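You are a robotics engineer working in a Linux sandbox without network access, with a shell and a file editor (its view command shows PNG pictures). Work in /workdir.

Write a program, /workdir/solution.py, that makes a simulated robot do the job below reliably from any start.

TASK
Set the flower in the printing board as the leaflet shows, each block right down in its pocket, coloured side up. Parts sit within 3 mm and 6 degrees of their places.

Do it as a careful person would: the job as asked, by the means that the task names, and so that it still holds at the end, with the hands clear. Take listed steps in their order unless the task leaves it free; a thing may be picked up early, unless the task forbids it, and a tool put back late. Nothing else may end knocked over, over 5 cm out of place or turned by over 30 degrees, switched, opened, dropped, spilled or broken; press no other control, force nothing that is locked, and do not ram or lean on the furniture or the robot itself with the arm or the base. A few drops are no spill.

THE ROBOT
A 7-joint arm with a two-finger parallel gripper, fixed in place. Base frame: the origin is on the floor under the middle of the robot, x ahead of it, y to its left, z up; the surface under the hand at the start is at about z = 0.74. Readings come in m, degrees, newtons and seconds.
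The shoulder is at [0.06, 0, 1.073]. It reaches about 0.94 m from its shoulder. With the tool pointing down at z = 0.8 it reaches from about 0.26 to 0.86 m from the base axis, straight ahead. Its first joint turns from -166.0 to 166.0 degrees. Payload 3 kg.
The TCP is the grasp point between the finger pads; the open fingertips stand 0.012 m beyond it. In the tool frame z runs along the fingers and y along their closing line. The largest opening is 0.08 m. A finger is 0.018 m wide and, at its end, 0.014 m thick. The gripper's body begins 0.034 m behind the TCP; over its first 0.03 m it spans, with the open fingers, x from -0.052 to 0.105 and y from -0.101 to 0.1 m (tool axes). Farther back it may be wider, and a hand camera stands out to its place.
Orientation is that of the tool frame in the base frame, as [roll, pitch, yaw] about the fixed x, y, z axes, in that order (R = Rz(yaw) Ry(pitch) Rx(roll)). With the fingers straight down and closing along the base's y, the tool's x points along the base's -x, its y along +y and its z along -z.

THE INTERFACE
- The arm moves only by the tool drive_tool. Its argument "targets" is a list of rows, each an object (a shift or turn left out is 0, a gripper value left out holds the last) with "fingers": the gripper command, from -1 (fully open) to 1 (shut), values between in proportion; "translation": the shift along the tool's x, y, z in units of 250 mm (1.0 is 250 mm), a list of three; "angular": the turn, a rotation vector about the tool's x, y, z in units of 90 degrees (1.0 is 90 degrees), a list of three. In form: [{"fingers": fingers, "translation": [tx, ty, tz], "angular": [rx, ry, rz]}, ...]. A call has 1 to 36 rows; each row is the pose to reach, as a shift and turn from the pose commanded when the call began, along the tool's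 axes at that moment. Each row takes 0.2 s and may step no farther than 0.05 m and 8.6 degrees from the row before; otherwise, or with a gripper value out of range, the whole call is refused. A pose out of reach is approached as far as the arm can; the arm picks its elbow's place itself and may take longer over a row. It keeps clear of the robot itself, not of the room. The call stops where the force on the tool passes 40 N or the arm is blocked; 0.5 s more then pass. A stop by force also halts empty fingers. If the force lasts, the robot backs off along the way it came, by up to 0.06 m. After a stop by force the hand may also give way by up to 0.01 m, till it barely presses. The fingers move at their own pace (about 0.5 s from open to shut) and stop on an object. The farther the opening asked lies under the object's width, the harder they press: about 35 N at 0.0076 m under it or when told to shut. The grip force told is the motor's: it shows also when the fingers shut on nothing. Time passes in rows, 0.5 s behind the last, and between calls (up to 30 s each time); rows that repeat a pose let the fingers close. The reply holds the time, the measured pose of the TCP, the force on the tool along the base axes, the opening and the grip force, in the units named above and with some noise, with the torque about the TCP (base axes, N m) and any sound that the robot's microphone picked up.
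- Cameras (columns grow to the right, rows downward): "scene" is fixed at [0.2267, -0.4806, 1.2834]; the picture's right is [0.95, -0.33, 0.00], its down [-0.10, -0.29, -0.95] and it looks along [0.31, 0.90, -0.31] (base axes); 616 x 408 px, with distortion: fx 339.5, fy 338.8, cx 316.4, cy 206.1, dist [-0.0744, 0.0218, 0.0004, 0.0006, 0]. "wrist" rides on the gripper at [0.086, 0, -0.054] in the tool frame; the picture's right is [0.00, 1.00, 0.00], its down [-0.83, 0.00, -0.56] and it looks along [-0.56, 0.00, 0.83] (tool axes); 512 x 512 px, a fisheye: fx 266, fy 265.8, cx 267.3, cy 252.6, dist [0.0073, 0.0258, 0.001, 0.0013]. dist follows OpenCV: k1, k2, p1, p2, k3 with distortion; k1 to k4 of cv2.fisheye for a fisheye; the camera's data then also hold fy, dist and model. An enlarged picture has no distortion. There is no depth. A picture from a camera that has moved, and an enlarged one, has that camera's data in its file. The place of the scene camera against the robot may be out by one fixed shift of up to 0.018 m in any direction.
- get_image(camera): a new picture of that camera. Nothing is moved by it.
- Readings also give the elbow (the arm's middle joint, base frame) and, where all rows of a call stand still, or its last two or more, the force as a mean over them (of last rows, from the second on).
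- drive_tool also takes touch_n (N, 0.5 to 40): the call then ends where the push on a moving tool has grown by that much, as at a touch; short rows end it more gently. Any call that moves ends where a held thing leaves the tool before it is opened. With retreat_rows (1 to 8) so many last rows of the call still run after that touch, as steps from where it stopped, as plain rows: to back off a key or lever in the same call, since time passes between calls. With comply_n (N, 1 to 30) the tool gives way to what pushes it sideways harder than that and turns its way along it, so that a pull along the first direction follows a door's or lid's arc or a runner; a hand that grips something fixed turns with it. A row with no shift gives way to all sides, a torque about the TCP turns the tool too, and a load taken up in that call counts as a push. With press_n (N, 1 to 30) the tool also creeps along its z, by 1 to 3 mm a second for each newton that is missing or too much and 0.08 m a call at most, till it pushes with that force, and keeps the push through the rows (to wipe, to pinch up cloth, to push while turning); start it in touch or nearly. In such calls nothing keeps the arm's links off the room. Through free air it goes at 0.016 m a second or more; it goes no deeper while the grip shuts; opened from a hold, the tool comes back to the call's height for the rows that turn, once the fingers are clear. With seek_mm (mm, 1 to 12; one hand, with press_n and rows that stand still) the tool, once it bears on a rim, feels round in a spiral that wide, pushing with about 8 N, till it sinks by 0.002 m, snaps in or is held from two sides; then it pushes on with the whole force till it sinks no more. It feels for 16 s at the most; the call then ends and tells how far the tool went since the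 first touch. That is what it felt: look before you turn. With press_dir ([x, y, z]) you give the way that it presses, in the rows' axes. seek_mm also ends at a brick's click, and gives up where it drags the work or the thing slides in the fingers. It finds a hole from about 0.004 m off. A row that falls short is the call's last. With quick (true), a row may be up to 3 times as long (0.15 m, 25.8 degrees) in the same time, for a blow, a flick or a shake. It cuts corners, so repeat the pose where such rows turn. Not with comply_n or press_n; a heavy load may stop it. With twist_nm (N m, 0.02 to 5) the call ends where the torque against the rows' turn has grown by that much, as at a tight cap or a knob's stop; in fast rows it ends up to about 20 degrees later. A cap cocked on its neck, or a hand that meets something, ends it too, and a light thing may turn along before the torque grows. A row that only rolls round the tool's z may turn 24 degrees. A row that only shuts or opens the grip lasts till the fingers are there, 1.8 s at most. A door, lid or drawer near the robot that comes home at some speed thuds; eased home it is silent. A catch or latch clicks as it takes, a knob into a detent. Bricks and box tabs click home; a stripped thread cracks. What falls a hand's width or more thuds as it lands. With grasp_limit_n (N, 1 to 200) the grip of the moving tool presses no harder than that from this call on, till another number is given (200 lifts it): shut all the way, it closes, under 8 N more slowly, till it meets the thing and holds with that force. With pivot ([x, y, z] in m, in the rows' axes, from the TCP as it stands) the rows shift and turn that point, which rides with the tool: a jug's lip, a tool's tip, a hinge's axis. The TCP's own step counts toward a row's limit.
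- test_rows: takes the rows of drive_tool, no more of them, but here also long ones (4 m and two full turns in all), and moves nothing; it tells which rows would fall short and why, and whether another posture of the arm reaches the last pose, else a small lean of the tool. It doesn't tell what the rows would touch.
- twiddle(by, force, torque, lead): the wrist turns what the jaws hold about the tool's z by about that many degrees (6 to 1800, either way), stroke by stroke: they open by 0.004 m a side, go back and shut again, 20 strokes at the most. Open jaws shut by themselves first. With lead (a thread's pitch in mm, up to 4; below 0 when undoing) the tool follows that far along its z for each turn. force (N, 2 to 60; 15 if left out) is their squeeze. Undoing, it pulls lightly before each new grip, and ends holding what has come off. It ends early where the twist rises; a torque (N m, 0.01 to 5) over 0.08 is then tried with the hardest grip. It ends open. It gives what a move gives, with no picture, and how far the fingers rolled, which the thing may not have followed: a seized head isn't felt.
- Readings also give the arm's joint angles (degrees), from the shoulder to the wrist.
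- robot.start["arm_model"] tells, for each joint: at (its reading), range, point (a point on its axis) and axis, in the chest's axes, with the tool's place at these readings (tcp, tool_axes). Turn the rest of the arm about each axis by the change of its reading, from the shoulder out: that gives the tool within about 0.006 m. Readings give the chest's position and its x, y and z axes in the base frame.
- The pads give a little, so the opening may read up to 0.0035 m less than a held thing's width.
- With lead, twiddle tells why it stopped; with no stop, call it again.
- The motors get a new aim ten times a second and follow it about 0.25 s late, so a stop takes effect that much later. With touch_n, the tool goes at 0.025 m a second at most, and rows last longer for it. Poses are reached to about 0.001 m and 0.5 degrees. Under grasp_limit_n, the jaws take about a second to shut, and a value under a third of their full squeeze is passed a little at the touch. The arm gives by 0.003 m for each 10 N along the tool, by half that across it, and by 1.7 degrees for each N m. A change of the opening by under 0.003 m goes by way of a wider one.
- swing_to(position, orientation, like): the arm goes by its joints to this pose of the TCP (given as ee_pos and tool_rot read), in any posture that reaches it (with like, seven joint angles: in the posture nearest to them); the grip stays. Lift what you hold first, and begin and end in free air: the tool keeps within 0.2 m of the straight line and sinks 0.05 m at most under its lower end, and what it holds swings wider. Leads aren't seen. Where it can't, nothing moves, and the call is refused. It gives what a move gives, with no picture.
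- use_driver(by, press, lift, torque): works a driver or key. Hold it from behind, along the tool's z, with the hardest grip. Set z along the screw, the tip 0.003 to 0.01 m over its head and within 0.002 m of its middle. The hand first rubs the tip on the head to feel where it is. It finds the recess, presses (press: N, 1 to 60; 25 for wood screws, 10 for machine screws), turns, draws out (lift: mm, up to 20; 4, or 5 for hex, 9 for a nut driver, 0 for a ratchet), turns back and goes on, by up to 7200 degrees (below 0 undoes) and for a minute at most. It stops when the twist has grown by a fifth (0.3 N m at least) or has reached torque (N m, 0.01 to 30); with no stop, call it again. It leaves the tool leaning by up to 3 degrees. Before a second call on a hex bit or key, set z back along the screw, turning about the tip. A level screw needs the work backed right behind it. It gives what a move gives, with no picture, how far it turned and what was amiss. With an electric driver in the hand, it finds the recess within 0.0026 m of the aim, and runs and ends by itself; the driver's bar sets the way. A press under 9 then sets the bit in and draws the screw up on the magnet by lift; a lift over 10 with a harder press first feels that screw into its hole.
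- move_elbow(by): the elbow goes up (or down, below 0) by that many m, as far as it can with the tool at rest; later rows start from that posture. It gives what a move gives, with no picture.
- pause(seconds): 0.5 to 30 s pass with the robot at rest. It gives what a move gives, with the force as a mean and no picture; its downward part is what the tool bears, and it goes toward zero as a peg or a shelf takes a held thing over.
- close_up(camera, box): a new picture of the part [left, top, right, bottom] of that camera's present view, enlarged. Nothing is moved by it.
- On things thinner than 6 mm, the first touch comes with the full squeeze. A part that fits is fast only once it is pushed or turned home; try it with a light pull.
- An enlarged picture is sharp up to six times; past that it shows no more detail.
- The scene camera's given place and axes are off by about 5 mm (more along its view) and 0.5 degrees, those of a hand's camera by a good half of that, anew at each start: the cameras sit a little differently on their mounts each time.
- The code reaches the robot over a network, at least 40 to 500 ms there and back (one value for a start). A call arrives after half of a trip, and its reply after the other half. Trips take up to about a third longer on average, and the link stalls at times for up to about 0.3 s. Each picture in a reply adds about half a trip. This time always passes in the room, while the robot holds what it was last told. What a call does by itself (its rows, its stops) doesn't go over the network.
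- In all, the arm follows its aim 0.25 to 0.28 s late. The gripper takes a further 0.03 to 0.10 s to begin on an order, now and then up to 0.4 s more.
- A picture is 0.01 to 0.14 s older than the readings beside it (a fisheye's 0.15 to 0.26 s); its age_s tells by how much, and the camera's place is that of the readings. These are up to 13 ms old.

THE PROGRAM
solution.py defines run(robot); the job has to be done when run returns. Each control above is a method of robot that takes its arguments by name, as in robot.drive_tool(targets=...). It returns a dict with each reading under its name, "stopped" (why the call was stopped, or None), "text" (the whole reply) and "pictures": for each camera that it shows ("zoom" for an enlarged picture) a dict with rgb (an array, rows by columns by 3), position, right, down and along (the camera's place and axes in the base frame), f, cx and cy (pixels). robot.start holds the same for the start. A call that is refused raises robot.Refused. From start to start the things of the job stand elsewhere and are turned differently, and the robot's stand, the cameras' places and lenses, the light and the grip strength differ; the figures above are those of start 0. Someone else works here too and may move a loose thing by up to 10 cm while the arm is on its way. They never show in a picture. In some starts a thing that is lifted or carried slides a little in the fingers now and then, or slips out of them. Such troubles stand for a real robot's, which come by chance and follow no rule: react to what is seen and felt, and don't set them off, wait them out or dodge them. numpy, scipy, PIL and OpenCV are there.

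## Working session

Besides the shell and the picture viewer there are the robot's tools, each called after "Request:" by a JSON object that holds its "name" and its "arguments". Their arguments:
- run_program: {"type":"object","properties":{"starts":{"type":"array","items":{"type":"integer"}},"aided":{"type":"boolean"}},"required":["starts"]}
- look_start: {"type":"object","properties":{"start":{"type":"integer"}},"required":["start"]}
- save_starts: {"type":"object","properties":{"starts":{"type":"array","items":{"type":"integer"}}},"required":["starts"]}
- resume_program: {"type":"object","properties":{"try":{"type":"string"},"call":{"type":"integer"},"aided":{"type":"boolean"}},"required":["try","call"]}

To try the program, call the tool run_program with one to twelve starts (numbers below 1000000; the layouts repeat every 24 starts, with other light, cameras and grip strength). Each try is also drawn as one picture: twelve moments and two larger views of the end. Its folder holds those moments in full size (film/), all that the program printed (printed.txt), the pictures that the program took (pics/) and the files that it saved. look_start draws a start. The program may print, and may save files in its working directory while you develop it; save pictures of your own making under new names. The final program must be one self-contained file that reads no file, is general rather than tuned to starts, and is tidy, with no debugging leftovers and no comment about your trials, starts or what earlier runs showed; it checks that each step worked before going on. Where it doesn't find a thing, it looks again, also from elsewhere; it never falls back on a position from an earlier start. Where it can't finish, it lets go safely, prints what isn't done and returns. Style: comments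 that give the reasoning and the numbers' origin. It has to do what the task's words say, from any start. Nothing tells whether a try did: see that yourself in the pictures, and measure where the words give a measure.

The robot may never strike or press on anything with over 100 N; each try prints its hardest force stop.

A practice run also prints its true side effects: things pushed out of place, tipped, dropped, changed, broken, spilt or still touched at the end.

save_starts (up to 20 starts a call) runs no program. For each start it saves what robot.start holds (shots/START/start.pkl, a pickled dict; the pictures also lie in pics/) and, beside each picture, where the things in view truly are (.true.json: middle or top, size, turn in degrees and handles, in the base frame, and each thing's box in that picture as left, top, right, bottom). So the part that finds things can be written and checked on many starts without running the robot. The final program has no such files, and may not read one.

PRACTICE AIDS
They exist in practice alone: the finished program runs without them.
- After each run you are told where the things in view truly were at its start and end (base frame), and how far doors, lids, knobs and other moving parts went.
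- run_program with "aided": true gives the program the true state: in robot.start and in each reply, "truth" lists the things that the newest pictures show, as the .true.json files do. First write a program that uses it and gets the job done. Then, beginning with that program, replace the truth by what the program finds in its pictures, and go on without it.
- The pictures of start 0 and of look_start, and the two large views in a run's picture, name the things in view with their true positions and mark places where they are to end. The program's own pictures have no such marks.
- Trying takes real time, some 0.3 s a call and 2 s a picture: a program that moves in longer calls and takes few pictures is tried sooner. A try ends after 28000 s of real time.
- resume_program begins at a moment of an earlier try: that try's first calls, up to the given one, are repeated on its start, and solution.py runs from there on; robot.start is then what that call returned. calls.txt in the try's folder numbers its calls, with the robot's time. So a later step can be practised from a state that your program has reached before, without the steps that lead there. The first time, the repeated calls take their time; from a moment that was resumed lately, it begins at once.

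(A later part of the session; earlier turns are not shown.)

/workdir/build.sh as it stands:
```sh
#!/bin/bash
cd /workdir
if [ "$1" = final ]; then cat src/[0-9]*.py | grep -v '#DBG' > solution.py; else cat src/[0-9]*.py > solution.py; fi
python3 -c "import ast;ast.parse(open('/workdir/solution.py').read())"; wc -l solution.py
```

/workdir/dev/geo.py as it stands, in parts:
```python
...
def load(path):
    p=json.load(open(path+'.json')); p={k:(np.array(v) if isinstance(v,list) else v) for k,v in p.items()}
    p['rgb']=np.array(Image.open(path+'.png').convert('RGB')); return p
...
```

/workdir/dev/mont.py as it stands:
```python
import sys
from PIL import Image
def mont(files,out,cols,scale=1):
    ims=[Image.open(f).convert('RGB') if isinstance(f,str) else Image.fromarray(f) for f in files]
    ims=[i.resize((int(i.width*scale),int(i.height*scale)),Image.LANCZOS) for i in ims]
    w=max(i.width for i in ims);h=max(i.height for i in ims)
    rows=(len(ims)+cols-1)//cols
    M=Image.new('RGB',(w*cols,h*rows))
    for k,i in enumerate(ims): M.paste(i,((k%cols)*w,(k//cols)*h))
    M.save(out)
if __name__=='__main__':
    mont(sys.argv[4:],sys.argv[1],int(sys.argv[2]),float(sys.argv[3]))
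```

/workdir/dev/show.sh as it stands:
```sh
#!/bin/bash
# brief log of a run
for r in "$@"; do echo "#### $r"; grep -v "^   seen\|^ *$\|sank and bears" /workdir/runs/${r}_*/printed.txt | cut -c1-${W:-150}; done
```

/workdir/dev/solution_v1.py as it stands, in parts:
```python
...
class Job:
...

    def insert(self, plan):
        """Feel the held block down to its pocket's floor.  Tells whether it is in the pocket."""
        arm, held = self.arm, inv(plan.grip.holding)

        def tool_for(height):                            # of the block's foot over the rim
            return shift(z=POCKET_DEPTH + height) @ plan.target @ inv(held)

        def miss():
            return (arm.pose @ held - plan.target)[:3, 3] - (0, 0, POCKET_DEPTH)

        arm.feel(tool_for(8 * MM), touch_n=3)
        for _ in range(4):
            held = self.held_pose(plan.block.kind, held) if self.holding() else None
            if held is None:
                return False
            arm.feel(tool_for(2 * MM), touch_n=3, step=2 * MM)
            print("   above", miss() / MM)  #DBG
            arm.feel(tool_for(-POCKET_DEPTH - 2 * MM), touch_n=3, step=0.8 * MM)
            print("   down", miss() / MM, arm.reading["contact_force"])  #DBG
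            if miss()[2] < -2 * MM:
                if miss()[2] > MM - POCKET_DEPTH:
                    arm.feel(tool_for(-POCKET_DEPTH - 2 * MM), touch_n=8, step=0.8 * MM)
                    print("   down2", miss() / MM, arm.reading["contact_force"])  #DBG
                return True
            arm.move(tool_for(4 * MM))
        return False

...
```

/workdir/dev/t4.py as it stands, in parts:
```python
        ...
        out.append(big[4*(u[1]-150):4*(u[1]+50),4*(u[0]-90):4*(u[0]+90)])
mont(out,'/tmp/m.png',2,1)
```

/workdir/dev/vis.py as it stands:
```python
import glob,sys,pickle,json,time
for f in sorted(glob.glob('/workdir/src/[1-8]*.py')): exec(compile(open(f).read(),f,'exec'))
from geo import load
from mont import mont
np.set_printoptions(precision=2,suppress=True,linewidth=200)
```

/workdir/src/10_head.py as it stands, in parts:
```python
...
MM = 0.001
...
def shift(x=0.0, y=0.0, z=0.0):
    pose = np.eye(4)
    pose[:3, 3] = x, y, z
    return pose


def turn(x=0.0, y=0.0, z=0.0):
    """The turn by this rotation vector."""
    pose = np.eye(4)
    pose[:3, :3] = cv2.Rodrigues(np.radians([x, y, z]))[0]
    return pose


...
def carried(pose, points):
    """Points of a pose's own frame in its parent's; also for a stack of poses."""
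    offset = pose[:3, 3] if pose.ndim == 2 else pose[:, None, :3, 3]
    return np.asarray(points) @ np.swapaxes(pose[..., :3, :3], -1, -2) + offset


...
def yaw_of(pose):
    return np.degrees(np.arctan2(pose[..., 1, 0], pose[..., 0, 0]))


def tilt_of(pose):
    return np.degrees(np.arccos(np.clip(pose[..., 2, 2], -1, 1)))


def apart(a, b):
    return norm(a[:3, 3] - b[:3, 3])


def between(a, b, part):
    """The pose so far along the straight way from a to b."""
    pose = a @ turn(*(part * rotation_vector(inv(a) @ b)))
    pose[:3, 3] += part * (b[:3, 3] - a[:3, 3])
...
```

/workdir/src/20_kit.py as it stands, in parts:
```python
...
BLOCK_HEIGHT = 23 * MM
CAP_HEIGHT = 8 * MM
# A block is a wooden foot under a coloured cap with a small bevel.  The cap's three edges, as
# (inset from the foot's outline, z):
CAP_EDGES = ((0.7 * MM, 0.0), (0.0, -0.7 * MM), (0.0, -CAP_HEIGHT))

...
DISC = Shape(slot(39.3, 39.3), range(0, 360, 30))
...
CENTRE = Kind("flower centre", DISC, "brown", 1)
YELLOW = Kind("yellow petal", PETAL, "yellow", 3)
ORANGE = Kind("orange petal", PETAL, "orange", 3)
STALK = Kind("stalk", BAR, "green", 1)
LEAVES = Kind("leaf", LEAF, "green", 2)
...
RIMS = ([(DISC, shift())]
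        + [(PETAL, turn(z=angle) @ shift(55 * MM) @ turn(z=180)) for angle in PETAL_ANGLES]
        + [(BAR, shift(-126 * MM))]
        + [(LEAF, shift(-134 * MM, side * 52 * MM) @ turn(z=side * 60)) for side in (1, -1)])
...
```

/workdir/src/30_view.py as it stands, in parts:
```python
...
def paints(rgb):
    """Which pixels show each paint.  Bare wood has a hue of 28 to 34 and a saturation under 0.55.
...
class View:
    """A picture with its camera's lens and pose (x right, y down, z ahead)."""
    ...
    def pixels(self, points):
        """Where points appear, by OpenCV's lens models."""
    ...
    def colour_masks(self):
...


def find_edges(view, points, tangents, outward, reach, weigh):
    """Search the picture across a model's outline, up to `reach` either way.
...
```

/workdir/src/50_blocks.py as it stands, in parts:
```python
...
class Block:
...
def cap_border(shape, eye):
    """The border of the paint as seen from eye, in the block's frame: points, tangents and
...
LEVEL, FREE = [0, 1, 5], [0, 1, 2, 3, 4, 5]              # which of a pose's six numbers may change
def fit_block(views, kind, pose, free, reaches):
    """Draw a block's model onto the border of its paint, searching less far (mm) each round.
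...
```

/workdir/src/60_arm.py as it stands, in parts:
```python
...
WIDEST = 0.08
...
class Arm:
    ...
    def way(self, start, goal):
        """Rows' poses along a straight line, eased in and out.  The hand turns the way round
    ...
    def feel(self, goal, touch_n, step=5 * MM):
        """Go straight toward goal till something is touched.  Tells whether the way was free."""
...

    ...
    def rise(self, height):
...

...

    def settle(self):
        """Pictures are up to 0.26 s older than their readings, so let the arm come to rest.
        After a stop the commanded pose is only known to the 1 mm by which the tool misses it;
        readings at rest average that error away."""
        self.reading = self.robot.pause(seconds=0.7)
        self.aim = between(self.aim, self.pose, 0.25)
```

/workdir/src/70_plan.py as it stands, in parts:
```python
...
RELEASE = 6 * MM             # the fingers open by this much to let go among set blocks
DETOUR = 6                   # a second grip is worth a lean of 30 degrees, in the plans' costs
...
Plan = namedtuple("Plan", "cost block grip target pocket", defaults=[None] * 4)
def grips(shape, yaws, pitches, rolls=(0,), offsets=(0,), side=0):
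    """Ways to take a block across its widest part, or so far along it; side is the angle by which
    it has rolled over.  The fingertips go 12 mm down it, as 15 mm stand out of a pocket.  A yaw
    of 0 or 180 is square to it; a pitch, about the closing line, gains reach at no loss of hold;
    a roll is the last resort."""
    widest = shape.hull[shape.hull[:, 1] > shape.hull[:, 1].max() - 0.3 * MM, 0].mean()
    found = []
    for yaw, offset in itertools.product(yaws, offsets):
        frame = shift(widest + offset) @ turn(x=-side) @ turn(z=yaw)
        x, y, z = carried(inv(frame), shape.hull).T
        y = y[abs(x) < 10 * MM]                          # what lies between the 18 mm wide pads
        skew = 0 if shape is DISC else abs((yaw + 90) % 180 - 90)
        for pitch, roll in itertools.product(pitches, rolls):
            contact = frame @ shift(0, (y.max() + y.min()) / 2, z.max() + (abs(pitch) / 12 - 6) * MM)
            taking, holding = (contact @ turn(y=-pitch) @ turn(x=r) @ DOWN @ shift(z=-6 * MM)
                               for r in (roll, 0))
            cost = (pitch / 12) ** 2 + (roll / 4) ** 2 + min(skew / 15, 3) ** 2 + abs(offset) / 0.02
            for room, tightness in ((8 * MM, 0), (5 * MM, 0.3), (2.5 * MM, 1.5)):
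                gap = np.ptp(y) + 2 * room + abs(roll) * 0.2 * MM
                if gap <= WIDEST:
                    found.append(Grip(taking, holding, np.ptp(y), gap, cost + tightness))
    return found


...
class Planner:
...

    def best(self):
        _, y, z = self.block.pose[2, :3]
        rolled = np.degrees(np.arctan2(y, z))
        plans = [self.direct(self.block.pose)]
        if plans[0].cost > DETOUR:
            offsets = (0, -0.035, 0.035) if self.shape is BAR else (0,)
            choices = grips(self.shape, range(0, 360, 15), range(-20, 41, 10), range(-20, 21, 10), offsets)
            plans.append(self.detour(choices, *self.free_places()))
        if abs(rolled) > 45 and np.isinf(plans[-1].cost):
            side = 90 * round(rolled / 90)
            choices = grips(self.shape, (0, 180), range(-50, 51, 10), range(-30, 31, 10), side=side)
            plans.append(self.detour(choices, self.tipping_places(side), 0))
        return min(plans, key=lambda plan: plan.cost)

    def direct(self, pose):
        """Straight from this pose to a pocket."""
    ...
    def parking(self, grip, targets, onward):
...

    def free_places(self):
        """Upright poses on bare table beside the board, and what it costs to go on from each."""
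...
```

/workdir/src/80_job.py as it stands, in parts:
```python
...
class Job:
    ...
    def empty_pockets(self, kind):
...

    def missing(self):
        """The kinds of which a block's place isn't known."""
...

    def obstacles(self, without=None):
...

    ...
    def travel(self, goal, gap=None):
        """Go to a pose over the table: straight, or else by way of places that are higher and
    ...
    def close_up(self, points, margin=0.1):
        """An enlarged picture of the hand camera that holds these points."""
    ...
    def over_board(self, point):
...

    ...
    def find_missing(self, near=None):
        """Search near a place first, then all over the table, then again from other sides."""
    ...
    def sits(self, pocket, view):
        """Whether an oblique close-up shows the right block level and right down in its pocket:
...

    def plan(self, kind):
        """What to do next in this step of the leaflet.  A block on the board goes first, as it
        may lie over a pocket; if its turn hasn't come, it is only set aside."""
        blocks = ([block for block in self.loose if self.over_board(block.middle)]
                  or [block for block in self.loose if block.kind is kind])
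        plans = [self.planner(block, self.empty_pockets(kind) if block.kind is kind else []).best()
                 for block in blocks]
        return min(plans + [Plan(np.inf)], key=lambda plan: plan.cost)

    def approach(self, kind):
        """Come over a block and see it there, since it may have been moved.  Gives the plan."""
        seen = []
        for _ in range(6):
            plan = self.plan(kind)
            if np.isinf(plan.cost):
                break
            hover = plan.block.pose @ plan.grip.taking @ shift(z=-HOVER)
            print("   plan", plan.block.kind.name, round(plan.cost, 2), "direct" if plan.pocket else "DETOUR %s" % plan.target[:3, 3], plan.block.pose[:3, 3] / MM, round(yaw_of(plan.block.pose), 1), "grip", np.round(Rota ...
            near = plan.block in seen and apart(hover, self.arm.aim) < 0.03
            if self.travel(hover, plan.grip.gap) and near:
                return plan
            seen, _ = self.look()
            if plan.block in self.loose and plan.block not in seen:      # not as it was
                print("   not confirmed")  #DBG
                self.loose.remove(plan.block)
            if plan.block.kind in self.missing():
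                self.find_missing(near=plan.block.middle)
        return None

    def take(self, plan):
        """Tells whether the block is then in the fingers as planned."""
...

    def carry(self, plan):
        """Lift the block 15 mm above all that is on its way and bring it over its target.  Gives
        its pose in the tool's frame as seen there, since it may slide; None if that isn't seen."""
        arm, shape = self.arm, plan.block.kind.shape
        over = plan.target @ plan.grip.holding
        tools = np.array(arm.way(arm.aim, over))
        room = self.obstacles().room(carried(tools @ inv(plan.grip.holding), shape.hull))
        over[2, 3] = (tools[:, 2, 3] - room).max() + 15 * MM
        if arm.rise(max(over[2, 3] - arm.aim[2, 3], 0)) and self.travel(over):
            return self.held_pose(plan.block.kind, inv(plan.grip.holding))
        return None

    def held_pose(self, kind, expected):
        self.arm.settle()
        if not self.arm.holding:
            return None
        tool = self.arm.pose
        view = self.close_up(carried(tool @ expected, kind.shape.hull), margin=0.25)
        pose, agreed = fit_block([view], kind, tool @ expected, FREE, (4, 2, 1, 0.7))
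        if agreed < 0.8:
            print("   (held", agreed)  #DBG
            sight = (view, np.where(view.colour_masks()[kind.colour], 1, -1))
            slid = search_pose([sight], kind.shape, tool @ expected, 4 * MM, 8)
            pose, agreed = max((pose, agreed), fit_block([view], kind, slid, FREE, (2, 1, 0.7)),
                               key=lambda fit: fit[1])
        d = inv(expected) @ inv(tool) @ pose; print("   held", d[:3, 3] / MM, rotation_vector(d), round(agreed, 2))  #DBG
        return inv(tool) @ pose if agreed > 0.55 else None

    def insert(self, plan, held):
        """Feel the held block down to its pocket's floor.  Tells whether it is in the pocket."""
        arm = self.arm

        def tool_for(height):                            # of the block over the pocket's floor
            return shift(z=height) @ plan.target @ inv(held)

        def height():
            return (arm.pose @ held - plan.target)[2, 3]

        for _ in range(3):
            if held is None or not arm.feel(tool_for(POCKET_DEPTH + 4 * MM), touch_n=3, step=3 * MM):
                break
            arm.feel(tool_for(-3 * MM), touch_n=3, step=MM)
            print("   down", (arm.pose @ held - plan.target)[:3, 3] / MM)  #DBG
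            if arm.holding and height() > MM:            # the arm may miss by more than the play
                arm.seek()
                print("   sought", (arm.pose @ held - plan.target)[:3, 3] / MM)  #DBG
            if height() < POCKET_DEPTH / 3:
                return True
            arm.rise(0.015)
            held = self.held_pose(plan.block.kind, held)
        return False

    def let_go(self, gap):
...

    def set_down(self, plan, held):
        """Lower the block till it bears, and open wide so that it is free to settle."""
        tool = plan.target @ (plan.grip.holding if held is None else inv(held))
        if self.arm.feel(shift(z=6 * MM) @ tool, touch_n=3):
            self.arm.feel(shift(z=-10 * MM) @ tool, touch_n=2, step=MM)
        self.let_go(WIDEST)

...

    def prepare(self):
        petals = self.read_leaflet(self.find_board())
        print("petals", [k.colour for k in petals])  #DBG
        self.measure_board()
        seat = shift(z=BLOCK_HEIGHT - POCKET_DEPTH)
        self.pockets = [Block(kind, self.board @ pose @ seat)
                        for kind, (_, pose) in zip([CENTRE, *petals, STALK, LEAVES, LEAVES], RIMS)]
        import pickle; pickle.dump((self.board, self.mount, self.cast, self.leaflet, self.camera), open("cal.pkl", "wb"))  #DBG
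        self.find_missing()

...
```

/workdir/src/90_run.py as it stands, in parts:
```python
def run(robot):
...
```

Request:
{"name": "run_program", "arguments": {"starts": [5]}}

```text
start 5: the program ran to its end; ended at 646 s after 325 calls; force stops 0; side effects: none; picture: runs/008_start5/film.png
truly, at the start (base frame, m): flower centre block middle [0.505, 0.172, 0.751], turned 135.0 degrees; yellow petal block middle [0.733, 0.107, 0.752], turned -35.0 degrees; orange petal block middle [0.632, -0.216, 0.752], turned 165.0 degrees; yellow petal block middle [0.539, -0.233, 0.752], turned 118.0 degrees; orange petal block middle [0.65, 0.104, 0.752], turned 24.0 degrees; yellow petal block middle [0.812, -0.229, 0.752], turned -153.0 degrees; orange petal block middle [0.77, 0.244, 0.752], turned -14.0 degrees; stalk block middle [0.769, -0.418, 0.751], turned 0.0 degrees; leaf block middle [0.773, -0.304, 0.752], turned -95.0 degrees; leaf block middle [0.6, 0.292, 0.752], turned 24.0 degrees
truly, at the end (base frame, m): flower centre block middle [0.775, -0.05, 0.763], turned 135.0 degrees; yellow petal block middle [0.775, -0.105, 0.764], turned -89.0 degrees; orange petal block middle [0.727, -0.077, 0.764], turned -149.0 degrees; yellow petal block middle [0.728, -0.023, 0.764], turned 150.0 degrees; orange petal block middle [0.775, 0.005, 0.764], turned 90.0 degrees; yellow petal block middle [0.823, -0.023, 0.764], turned 30.0 degrees; orange petal block middle [0.823, -0.078, 0.764], turned -31.0 degrees; stalk block middle [0.649, -0.05, 0.764], turned 0.0 degrees; leaf block middle [0.641, -0.103, 0.764], turned -59.0 degrees; leaf block middle [0.642, 0.003, 0.764], turned 60.0 degrees; flower leaflet middle [1.024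, -0.065, 0.873], turned -86.0 degrees
lan leaf 0.2 direct [ 614.12 -230.09  762.6 ] 29.2 grip [ 0. -0.  0.] 0.016
   gripped 0.0285 0.029888053438433933 [-0.96  0.29  1.1 ]
   held [ 1.67 -0.24 -1.39] [ 0.06 -0.66 -1.42] 0.97
   down [ 0.66 -0.2   5.04]
   STOP 637.5 stopped in row 2: it sank and bears again, or is held from two sides; the commanded pose is now the measured one [0.6329, -0.0892, 0.7755] [-15.3, 34.3, 5.9, 119.1, -5.7, 27.0, 52.8]
   sought [ 0.91 -1.24 -0.66]
   sits [ 0.87 -0.16] 0.7 1.0
   sits [-0.23 -0.  ] -0.0 0.91
   sits [-0.24 -0.24] -1.6 0.87
   sits [-0.21  0.39] -0.3 0.95
   sits [0.21 0.17] 1.6 0.83
   sits [-0.99  0.45] 0.5 0.76
   sits [0.35 0.49] 1.5 0.88
   sits [-0.14  0.21] -0.9 0.91
   sits [ 0.32 -0.31] 0.6 0.94
   sits [ 1.05 -0.32] 0.2 0.88
   sits [ 0.75 -0.12] 0.7 0.87
filled 10 646.1
```

```bash
cd /workdir; dev/show.sh 008
```

```text
#### 008
board 0.61 [ 0.77 -0.05  0.76] 0.0
leaflet 0.91 [ 0.16 -0.02] 3.5000000000000004
leaflet 0.74 [ 0.16 -0.02] 6.5
petals ['yellow', 'orange', 'yellow', 'orange', 'yellow', 'orange']
calibrated [774.57 -50.49 759.6 ] -0.3393700758840348 [-0.13 -1.78  5.22] [-0.19  0.08  0.13] 0.98625
== flower centre 48.5
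   plan flower centre 0.71 direct [505.67 172.14 762.6 ] 0.0 grip [ 0. -0.  0.] 0.016
   plan flower centre 0.0 direct [504.6  172.05 762.6 ] 0.0 grip [ 0. -0.  0.] 0.016
   gripped 0.0369 0.03790000000000139 [0.4  0.45 1.3 ]
   held [ 0.07  0.02 -1.67] [ 0.09 -1.62 -0.  ] 0.97
   down [ 0.05  0.2  -0.17]
   sits [-0.62  0.29] -0.0 0.99
== yellow petal 76.6
   plan yellow petal 0.57 direct [733.01 105.87 762.6 ] 144.3 grip [180.  -0.   0.] 0.016
   plan yellow petal 0.15 direct [731.73 107.44 762.6 ] 146.1 grip [180.  -0.   0.] 0.016
   gripped 0.0265 0.02785108889651321 [-0.11  0.82  0.4 ]
   (held 0.7583333333333333
   held [-0.89 -0.59 -0.84] [-1.32  2.68 -1.74] 0.79
   down [ 1.04 -0.23  5.31]
   sought [ 1.72 -0.52 -0.33]
   sits [ 0.49 -0.42] 0.8 1.0
== yellow petal 121.5
   plan yellow petal 0.71 direct [ 538.16 -233.94  762.6 ] -60.9 grip [ 0. -0.  0.] 0.016
   plan yellow petal 0.09 direct [ 538.41 -232.39  762.6 ] -62.5 grip [ 0. -0.  0.] 0.016
   gripped 0.0267 0.02785108889651321 [ 0.23 -0.29 -3.4 ]
   held [ 0.88 -0.32  3.45] [ 0.77 -1.25 -1.11] 0.89
   down [ 1.13 -0.3   1.55]
   sought [1.45 0.01 1.26]
   sits [0.48 0.33] 0.2 1.0
== yellow petal 165.1
   plan yellow petal 6.69 DETOUR [ 0.59 -0.29  0.76] [ 809.84 -231.02  762.6 ] 25.6 grip [  0. -10.   0.] 0.016
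   plan yellow petal 6.69 DETOUR [ 0.59 -0.29  0.76] [ 810.31 -230.05  762.6 ] 26.5 grip [  0. -10.   0.] 0.016
   gripped 0.0272 0.02785108889651321 [ 0.66 -0.27 -3.14]
   (held 0.0
   held [-2.21 -0.68 -9.37] [ 1.45 -4.41 -5.22] 0.89
== yellow petal 195.9
   plan yellow petal 0.49 direct [ 592.84 -289.17  762.6 ] 149.6 grip [180.  -5.   0.] 0.016
   plan yellow petal 0.32 direct [ 592.58 -288.75  762.6 ] 150.3 grip [180.  -5.   0.] 0.016
   gripped 0.0266 0.02785108889651321 [-0.04  0.52  0.6 ]
   held [-0.52 -0.09 -0.9 ] [-0.14  1.42 -0.48] 0.89
   down [ 0.49  0.56 -0.06]
   sits [-0.08 -0.33] -0.1 0.99
== orange petal 224.3
   plan orange petal 0.61 direct [649.98 104.33 762.6 ] -156.4 grip [180.  -0.   0.] 0.016
   plan orange petal 0.16 direct [650.1  103.29 762.6 ] -157.0 grip [180.  -0.   0.] 0.016
   gripped 0.0271 0.02785108889651321 [-0.66  1.28 -1.  ]
   STOP 237.7 stopped in row 8: the held thing left the tool; the commanded pose is now the measured one [0.7258, 0.0525, 0.7981] [-11.7, 44.4, 17.9, 
== orange petal 242.0
   plan orange petal 0.39 direct [697.2   81.86 762.6 ] -142.2 grip [180.  -0.   0.] 0.016
   plan orange petal 0.13 direct [697.13  81.33 762.6 ] -141.8 grip [180.  -0.   0.] 0.016
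   gripped 0.0267 0.02785108889651321 [-0.83  0.28 -0.4 ]
   held [-0.5   0.08  0.37] [-0.02  1.22 -0.05] 0.93
   down [0.35 0.26 0.37]
   sits [0.04 0.01] 0.1 1.0
== orange petal 266.5
   plan orange petal 0.93 direct [770.43 243.12 762.6 ] 165.8 grip [0. 5. 0.] 0.016
   plan orange petal 0.22 direct [770.74 244.05 762.6 ] 165.8 grip [0. 5. 0.] 0.016
   gripped 0.0264 0.02785108889651321 [ 0.19 -0.19  1.  ]
   held [ 0.98 -0.16 -1.21] [ 0.43 -1.37 -0.01] 0.85
   down [0.52 0.14 5.89]
   sought [ 0.19  0.48 -1.2 ]
   sits [-0.55 -0.34] -1.0 0.99
== orange petal 312.3
   plan orange petal 1.01 direct [ 631.83 -215.95  762.6 ] -15.5 grip [ 0. -0.  0.] 0.016
   plan orange petal 0.11 direct [ 631.2  -215.87  762.6 ] -15.9 grip [ 0. -0.  0.] 0.016
   gripped 0.0268 0.02785108889651321 [-1.38  0.44 -1.2 ]
   held [ 1.7  -1.14  0.72] [ 0.48 -1.53 -5.83] 0.91
   down [0.05 0.58 5.64]
   sought [-0.32 -0.22 -0.72]
   sits [-0.75  0.1 ] 1.2 0.99
== stalk 358.2
   plan stalk 3.55 direct [ 766.64 -419.63  762.6 ] -0.4 grip [  0. -15.   0.] 0.016
   plan stalk 2.83 direct [ 768.04 -418.63  762.6 ] -0.5 grip [  0. -15.   0.] 0.016
   gripped 0.0134 0.01420000000000274 [-3.18 -2.19 -3.85]
   held [ 4.28 -0.38  3.35] [ 0.03 -1.39 -0.62] 0.96
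   down [-2.37 -1.33  6.2 ]
   sought [ 0.68 -0.04  1.74]
   sits [ 0.27 -0.08] 0.4 1.0
== leaf 400.1
   plan leaf 0.86 direct [599.15 290.71 762.6 ] 23.6 grip [ 0. -0.  0.] 0.016
   plan leaf 0.09 direct [598.64 291.11 762.6 ] 23.2 grip [ 0. -0.  0.] 0.016
   gripped 0.0289 0.029888053438433933 [-0.33  0.26 -0.  ]
   held [ 0.79 -0.29 -0.47] [ 0.24 -0.78 -0.3 ] 0.97
   down [ 0.75  0.38 -0.21]
   sits [-0.01 -0.7 ] 0.5 1.0
== leaf 427.0
   plan leaf 1.05 direct [ 771.58 -304.72  762.6 ] -94.5 grip [180.   5.   0.] 0.016
   plan leaf 0.37 direct [ 772.36 -303.91  762.6 ] -95.9 grip [180.   5.   0.] 0.016
   gripped 0.0288 0.029888053438433933 [-0.08  0.08 -1.3 ]
   STOP 440.7 stopped in row 8: the held thing left the tool; the commanded pose is now the measured one [0.7103, -0.1997, 0.7973] [-27.0, 44.2, 11.6,
   inspect green [ 798.2  -289.65  762.6 ]
   fallen leaf [ 801.54 -295.71  752.46] [-0.23 -0.97  0.05] [np.float64(0.9), np.float64(0.9)]
== leaf 465.1
   plan leaf 7.44 DETOUR [ 0.61 -0.14  0.77] [ 801.54 -295.71  752.46] -92.3 grip [-10.   0.  90.] 0.016
   plan leaf 7.44 DETOUR [ 0.61 -0.14  0.77] [ 801.54 -295.71  752.46] -92.3 grip [-10.   0.  90.] 0.016
   gripped 0.0222 0.023 [ 0.75  0.83 -0.32]
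   held [-7.77 -3.52 -2.02] [-2.64  0.35  3.23] 0.84
== leaf 494.0
   plan leaf 15.0 DETOUR [ 0.61 -0.23  0.76] [ 624.6  -169.56  762.6 ] 19.2 grip [-120.   -0.    0.] 0.016
   plan leaf 15.0 DETOUR [ 0.61 -0.23  0.76] [ 625.75 -168.49  762.6 ] 19.3 grip [-120.   -0.    0.] 0.016
   gripped 0.0378 0.04956775317223733 [ 1.65 -6.49  1.3 ]
   (held 0.0
   held [  1.56  10.76 -12.19] [-2.81 19.27 52.64] 0.64
   inspect green [ 574.42 -221.31  762.6 ]
   fallen leaf [ 574.16 -225.34  752.79] [-0.13  0.99  0.05] [np.float64(0.93), np.float64(0.93)]
== leaf 550.4
   plan leaf 6.0 DETOUR [ 0.6  -0.13  0.77] [ 574.16 -225.34  752.79] -31.1 grip [  0.   0. -90.] 0.016
   plan leaf 6.0 DETOUR [ 0.6  -0.13  0.77] [ 574.16 -225.34  752.79] -31.1 grip [  0.   0. -90.] 0.016
   gripped 0.0223 0.023 [ 1.08  0.18 -0.99]
   (held 0.7719298245614035
   held [-8.52  7.97 -1.17] [-0.66 -0.46 -4.29] 0.77
== leaf 582.6
   plan leaf 15.0 DETOUR [ 0.61 -0.23  0.76] [ 558.85 -122.26  762.6 ] 88.9 grip [-60.  -0.  -0.] 0.016
   plan leaf 15.0 DETOUR [ 0.61 -0.23  0.76] [ 558.71 -122.49  762.6 ] 89.3 grip [-60.  -0.  -0.] 0.016
   gripped 0.0308 0.049567753172237335 [-0.77 -0.    0.1 ]
   (held 0.0
   held [  9.89 -18.06  -1.6 ] [  0.9    3.08 -40.72] 0.82
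== leaf 611.0
   plan leaf 0.34 direct [ 614.2  -229.94  762.6 ] 29.6 grip [ 0. -0.  0.] 0.016
   plan leaf 0.2 direct [ 614.12 -230.09  762.6 ] 29.2 grip [ 0. -0.  0.] 0.016
   gripped 0.0285 0.029888053438433933 [-0.96  0.29  1.1 ]
   held [ 1.67 -0.24 -1.39] [ 0.06 -0.66 -1.42] 0.97
   down [ 0.66 -0.2   5.04]
   sought [ 0.91 -1.24 -0.66]
   sits [ 0.87 -0.16] 0.7 1.0
   sits [-0.23 -0.  ] -0.0 0.91
   sits [-0.24 -0.24] -1.6 0.87
   sits [-0.21  0.39] -0.3 0.95
   sits [0.21 0.17] 1.6 0.83
   sits [-0.99  0.45] 0.5 0.76
   sits [0.35 0.49] 1.5 0.88
   sits [-0.14  0.21] -0.9 0.91
   sits [ 0.32 -0.31] 0.6 0.94
   sits [ 1.05 -0.32] 0.2 0.88
   sits [ 0.75 -0.12] 0.7 0.87
filled 10 646.1
```

```bash
cd /workdir/dev; cat > rl.py <<'EOF'
from vis import *
KS=[CENTRE,YELLOW,ORANGE,YELLOW,ORANGE,YELLOW,ORANGE,STALK,LEAVES,LEAVES]
class Run:
    def __init__(s,n):
        s.dir=glob.glob('/workdir/runs/%03d_*/'%n)[0]
        s.board,s.mount,s.cast,s.leaflet,s.camera=pickle.load(open(s.dir+'cal.pkl','rb'))
        ks=list(KS)
        for l in open(s.dir+'printed.txt'):
            if l.startswith('petals'): ks[1:7]=[YELLOW if c=='yellow' else ORANGE for c in eval(l[7:])]
        s.pockets=[Block(k,s.board@p@shift(z=15*MM)) for k,(_,p) in zip(ks,RIMS)]
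    def files(s,cam): return sorted((f[:-4] for f in glob.glob(s.dir+'pics/*_%s.png'%cam)),key=lambda f:int(f.split('/')[-1].split('_')[0]))
    def view(s,f):
        v=View(load(f if '/' in f else s.dir+'pics/'+f),s.mount,s.cast); v.tool=v.given@inv(s.camera); v.name=f.split('/')[-1]; return v
def draw(v,kind,pose,img=None,col=(0,255,255)):
    img=np.uint8(np.clip(v.rgb*1.2,0,255)).copy() if img is None else img
    pts,_,_=cap_border(kind.shape,carried(inv(pose),v.eye))
    for u in v.pixels(carried(pose,pts)): cv2.circle(img,tuple(np.int32(u*16)),12,col,-1,cv2.LINE_AA,4)
    return img
def maskimg(v):
    m=v.colour_masks(); img=np.uint8(v.rgb.mean(2,keepdims=True).repeat(3,2)*0.6)
    for c,col in dict(brown=(200,0,200),orange=(255,90,0),yellow=(255,255,0),green=(0,220,0)).items(): img[m[c]]=col
    return img
def rgb8(v): return np.uint8(np.clip(v.rgb,0,255))
EOF
python3 - <<'EOF'
from rl import *
r=Run(8)
vs=[r.view(f) for f in r.files('zoom')[5:]]
out=[]
for v in vs:
    im=rgb8(v).copy(); cv2.putText(im,v.name,(5,30),0,1,(255,255,255),2); out.append(im)
mont(out,'/tmp/m.png',7,0.52)
EOF
```

```text
(no output)
```

View /tmp/m.png

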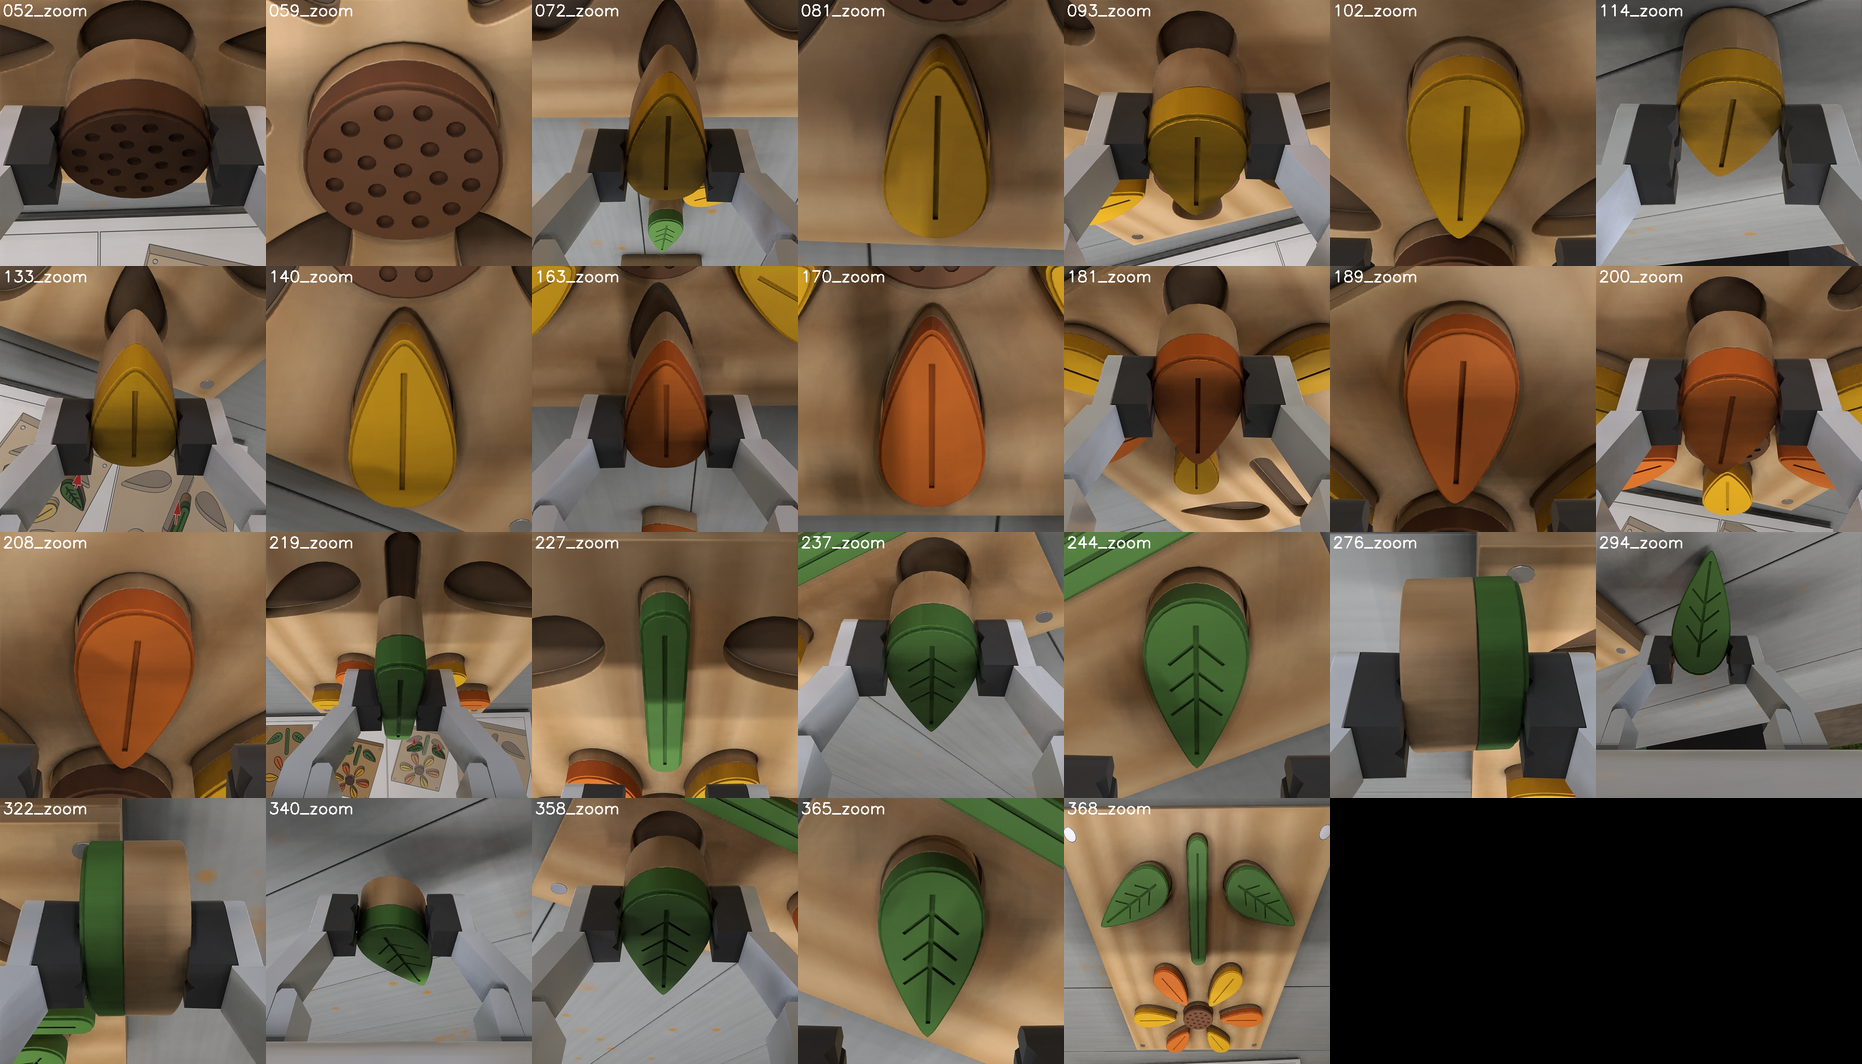

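```bash
cd /workdir/dev; cat > t5.py <<'EOF'
from rl import *
r=Run(8)
data=[]
def add(v,kind,pose,held):
    sh=kind.shape
    pose,a=fit_block([v],kind,pose,FREE,(5,4,2,1,.6))
    eye=carried(inv(pose),v.eye); pts,tan,outw=cap_border(sh,eye)
    found,planes=find_edges(v,carried(pose,pts),tan@pose[:3,:3].T,outw@pose[:3,:3].T,0.6*MM,lambda i,o:paints(i)[kind.colour]&~paints(o)[kind.colour])
    pts,tan=pts[found],tan[found]
    ring=np.argmin(abs(pts[:,2:]-np.array(CAP_EDGES)[:,1]),1)
    print(v.name,round(a,2),round(tilt_of(pose),1),round(pose[2,3]/MM,1),end='; ')
    data.append((shift(*pose[:3,3])@turn(z=yaw_of(pose)),v,pts,np.cross(tan,(0,0,1)),ring,planes,held))
for n in '059 081 102 140 170 189 208 227 244 365'.split():
    v=r.view(n+'_zoom'); p=min(r.pockets,key=lambda p:norm(p.pose[:2,3]-(v.tool@shift(z=.05))[:2,3])); add(v,p.kind,p.pose,0)
for n in '052 133 163 181 219 237 358'.split():
    v=r.view(n+'_zoom'); p=min(r.pockets,key=lambda p:norm(p.pose[:2,3]-v.tool[:2,3])); q=p.pose.copy(); q[2,3]=v.tool[2,3]; add(v,p.kind,q,1)
def res(x):
    out=[]
    ins=np.array([x[0],x[1],x[1]]); dz=np.array([0,x[2],x[3]])
    for k,(pose,v,pts,nor,ring,planes,held) in enumerate(data):
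        q=x[5+4*k:9+4*k]
        P=pts-nor*ins[ring,None]*MM+np.outer(dz[ring],(0,0,MM))
        out.append(((carried(pose@shift(*q[:3]*MM)@turn(z=q[3]),P)-v.eye)*planes).sum(1)/MM)
        if not held: out.append([(pose[2,3]/MM+q[2]-r.board[2,3]/MM-15-x[4])]*5)
    return np.concatenate(out)
s=least_squares(res,np.zeros(5+4*len(data)),loss='soft_l1',f_scale=0.1)
print(); print(np.array(CAP_EDGES).T/MM, s.x[:5], np.median(abs(s.fun)))
print([round((d[0][2,3]-d[1].tool[2,3])/MM+s.x[7+4*k],1) for k,d in enumerate(data) if d[-1]])
EOF
python3 t5.py
```

```text
059_zoom 1.0 1.0 774.0; 081_zoom 0.99 1.5 774.4; 102_zoom 0.99 0.7 774.4; 140_zoom 0.94 0.9 774.3; 170_zoom 0.98 1.0 774.3; 189_zoom 0.99 0.6 775.1; 208_zoom 0.98 0.4 774.3; 227_zoom 1.0 0.6 774.1; 244_zoom 0.98 0.6 774.2; 365_zoom 1.0 0.4 774.0; 052_zoom 0.96 1.6 798.7; 133_zoom 0.88 1.4 812.4; 163_zoom 0.93 1.1 798.0; 181_zoom 0.82 1.1 812.2; 219_zoom 0.9 0.9 813.5; 237_zoom 0.96 0.9 797.3; 358_zoom 0.94 0.6 795.9; 
[[ 0.7  0.   0. ]
 [ 0.  -0.7 -8. ]] [ 0.47  0.05 -0.58 -1.12  0.61] 0.04440963183759573
[np.float64(-0.8), np.float64(-0.4), np.float64(1.0), np.float64(-0.8), np.float64(3.1), np.float64(0.6), np.float64(-0.7)]
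```

```bash
cd /workdir; cat > dev/ed.py <<'EOF'
def sub(name,old,new,count=1):
    import glob
    p=glob.glob('/workdir/src/%s*.py'%name)[0]; s=open(p).read()
    assert old in s,(name,old[:60])
    open(p,'w').write(s.replace(old,new,count))
def span(name,a,b,new):
    import glob
    p=glob.glob('/workdir/src/%s*.py'%name)[0]; s=open(p).read()
    i=s.index(a); j=s.index(b,i) if b else len(s)
    open(p,'w').write(s[:i]+new+s[j:])
EOF
cd dev; python3 - <<'EOF'
from ed import *
sub('20','CAP_HEIGHT = 8 * MM','CAP_HEIGHT = 9 * MM')
sub('20','((0.7 * MM, 0.0), (0.0, -0.7 * MM),','((1.2 * MM, 0.0), (0.0, -1.2 * MM),')
span('60','    def settle(self)',None,'''    def settle(self):
        """Pictures are up to 0.26 s older than their readings, so let the arm come to rest.
        After a stop the commanded pose isn't known exactly.  The tool misses it by 1 mm at most,
        so a larger difference is an error of our own and is taken out."""
        self.reading = self.robot.pause(seconds=0.7)
        self.aim = between(self.aim, self.pose, np.interp(apart(self.aim, self.pose) / MM, (1, 3), (0.3, 0.9)))


''')
sub('70','''        skew = 0 if shape is DISC else abs((yaw + 90) % 180 - 90)
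''','''        skew = 0 if shape is DISC else abs((yaw + 90) % 180 - 90)
        awkward = np.interp(skew, (0, 15, 45, 75, 90), (0, 2, 25, 12, 4)) + abs(offset) / 0.02
''')
sub('70',"+ min(skew / 15, 3) ** 2 + abs(offset) / 0.02","+ awkward")
sub('70','''A yaw
    of 0 or 180 is square to it; a pitch, about the closing line, gains reach at no loss of hold;
    a roll is the last resort."""''','''A yaw
    of 0 or 180 is square to it, and 90 holds it by its ends; between them the pads twist it.  A
    pitch, about the closing line, gains reach at no loss of hold; a roll is the last resort."""''')
span('70','    def best(self)','        if plans[0].cost > DETOUR','''    def best(self):
        _, y, z = self.block.pose[2, :3]
        rolled = np.degrees(np.arctan2(y, z))
        plans = [self.direct(self.block.pose)]
''')
span('80','    def plan(self, kind)','    def approach','''    def plan(self, kind):
        """What to do next in this step of the leaflet.  A block on the board goes first, as it
        may lie over a pocket; if its turn hasn't come, it is only set aside."""
        def cost(plan):
            return plan.cost

        pockets = self.empty_pockets(kind)
        plans = [self.planner(block, pockets if block.kind is kind else []).best()
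                 for block in self.loose if self.over_board(block.middle)]
        if not plans:
            # The wrist can't turn every petal to every pocket, so share the pockets out.
            blocks = [block for block in self.loose if block.kind is kind][:len(pockets)]
            table = [[self.planner(block, [pocket]).best() for pocket in pockets] for block in blocks]
            plans = min(([row[column] for row, column in zip(table, columns)]
                         for columns in itertools.permutations(range(len(pockets)))),
                        key=lambda plans: sum(min(plan.cost, 100) for plan in plans))
        return min(plans + [Plan(np.inf)], key=cost)

'''.replace('''        def cost(plan):
            return plan.cost

''','').replace('key=cost','key=lambda plan: plan.cost'))
span('80','    def carry(self','    def held_pose','''    def carry(self, plan):
        """Lift the block 15 mm above all that is on its way and bring it over its target."""
        arm, shape = self.arm, plan.block.kind.shape
        over = plan.target @ plan.grip.holding
        tools = np.array(arm.way(arm.aim, over))
        room = self.obstacles().room(carried(tools @ inv(plan.grip.holding), shape.hull))
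        over[2, 3] = (tools[:, 2, 3] - room).max() + 15 * MM
        return arm.rise(max(over[2, 3] - arm.aim[2, 3], 5 * MM)) and self.travel(over)

''')
sub('80','''    def held_pose(self, kind, expected):
''','''    def held_pose(self, kind, expected):
        """The block's pose in the tool's frame, as it may have slid; None if it isn't seen there."""
''')
sub('80','def insert(self, plan, held):','def insert(self, plan):')
sub('80','''        arm = self.arm

        def tool_for''','''        arm, held = self.arm, inv(plan.grip.holding)

        def tool_for''')
sub('80','''        for _ in range(3):
            if held is None''','''        for _ in range(3):
            held = self.held_pose(plan.block.kind, held)
            if held is None''')
sub('80','''            arm.rise(0.015)
            held = self.held_pose(plan.block.kind, held)
''','''            arm.rise(15 * MM)
''')
span('80','    def set_down','    def prepare','''    def set_down(self):
        """Lower the block till it bears, and open wide so that it is free to settle."""
        self.arm.feel(shift(z=self.table - self.arm.aim[2, 3]) @ self.arm.aim, touch_n=2, step=2 * MM)
        self.let_go(WIDEST)

    def move_block(self, plan):
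        """Carry a plan out, and find where the block is afterwards."""
        arm, pocket = self.arm, plan.pocket
        self.loose.remove(plan.block)
        if self.take(plan) and self.carry(plan) and pocket and self.insert(plan):
            self.let_go(plan.grip.width + RELEASE)
            arm.settle()
            if self.sits(pocket, self.close_up(pocket.points)):
                self.filled.append(pocket)
        elif arm.holding:
            if pocket:                                   # back to the table, for a new grip
                print("   NOT INSERTED")  #DBG
                planner = self.planner(plan.block, [pocket])
                self.carry(planner.parking(plan.grip, *planner.free_places()))
            self.set_down()
        if plan.block.kind in self.missing():
            self.find_missing(near=arm.aim[:3, 3])

''')
EOF
cd ..; ./build.sh; cd dev; python3 - <<'EOF'
from rl import *
r=Run(8)
class R: start=pickle.load(open('../shots/5/start.pkl','rb'))
j=Job(R); j.board,j.leaflet,j.pockets=r.board,r.leaflet,r.pockets
j.loose=[Block(YELLOW,shift(x,y,.7626)@turn(z=a)) for x,y,a in ((.733,.106,145),(.538,-.233,-61),(.81,-.23,26))]
t=time.time(); p=j.plan(YELLOW); print(time.time()-t,p.cost,p.target[:3,3])
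import cProfile; cProfile.run('j.plan(YELLOW)',sort='cumtime') if 0 else 0
EOF
```

```text
1280 solution.py
0.1460709571838379 0.9813935693781642 [ 0.73 -0.02  0.77]
```

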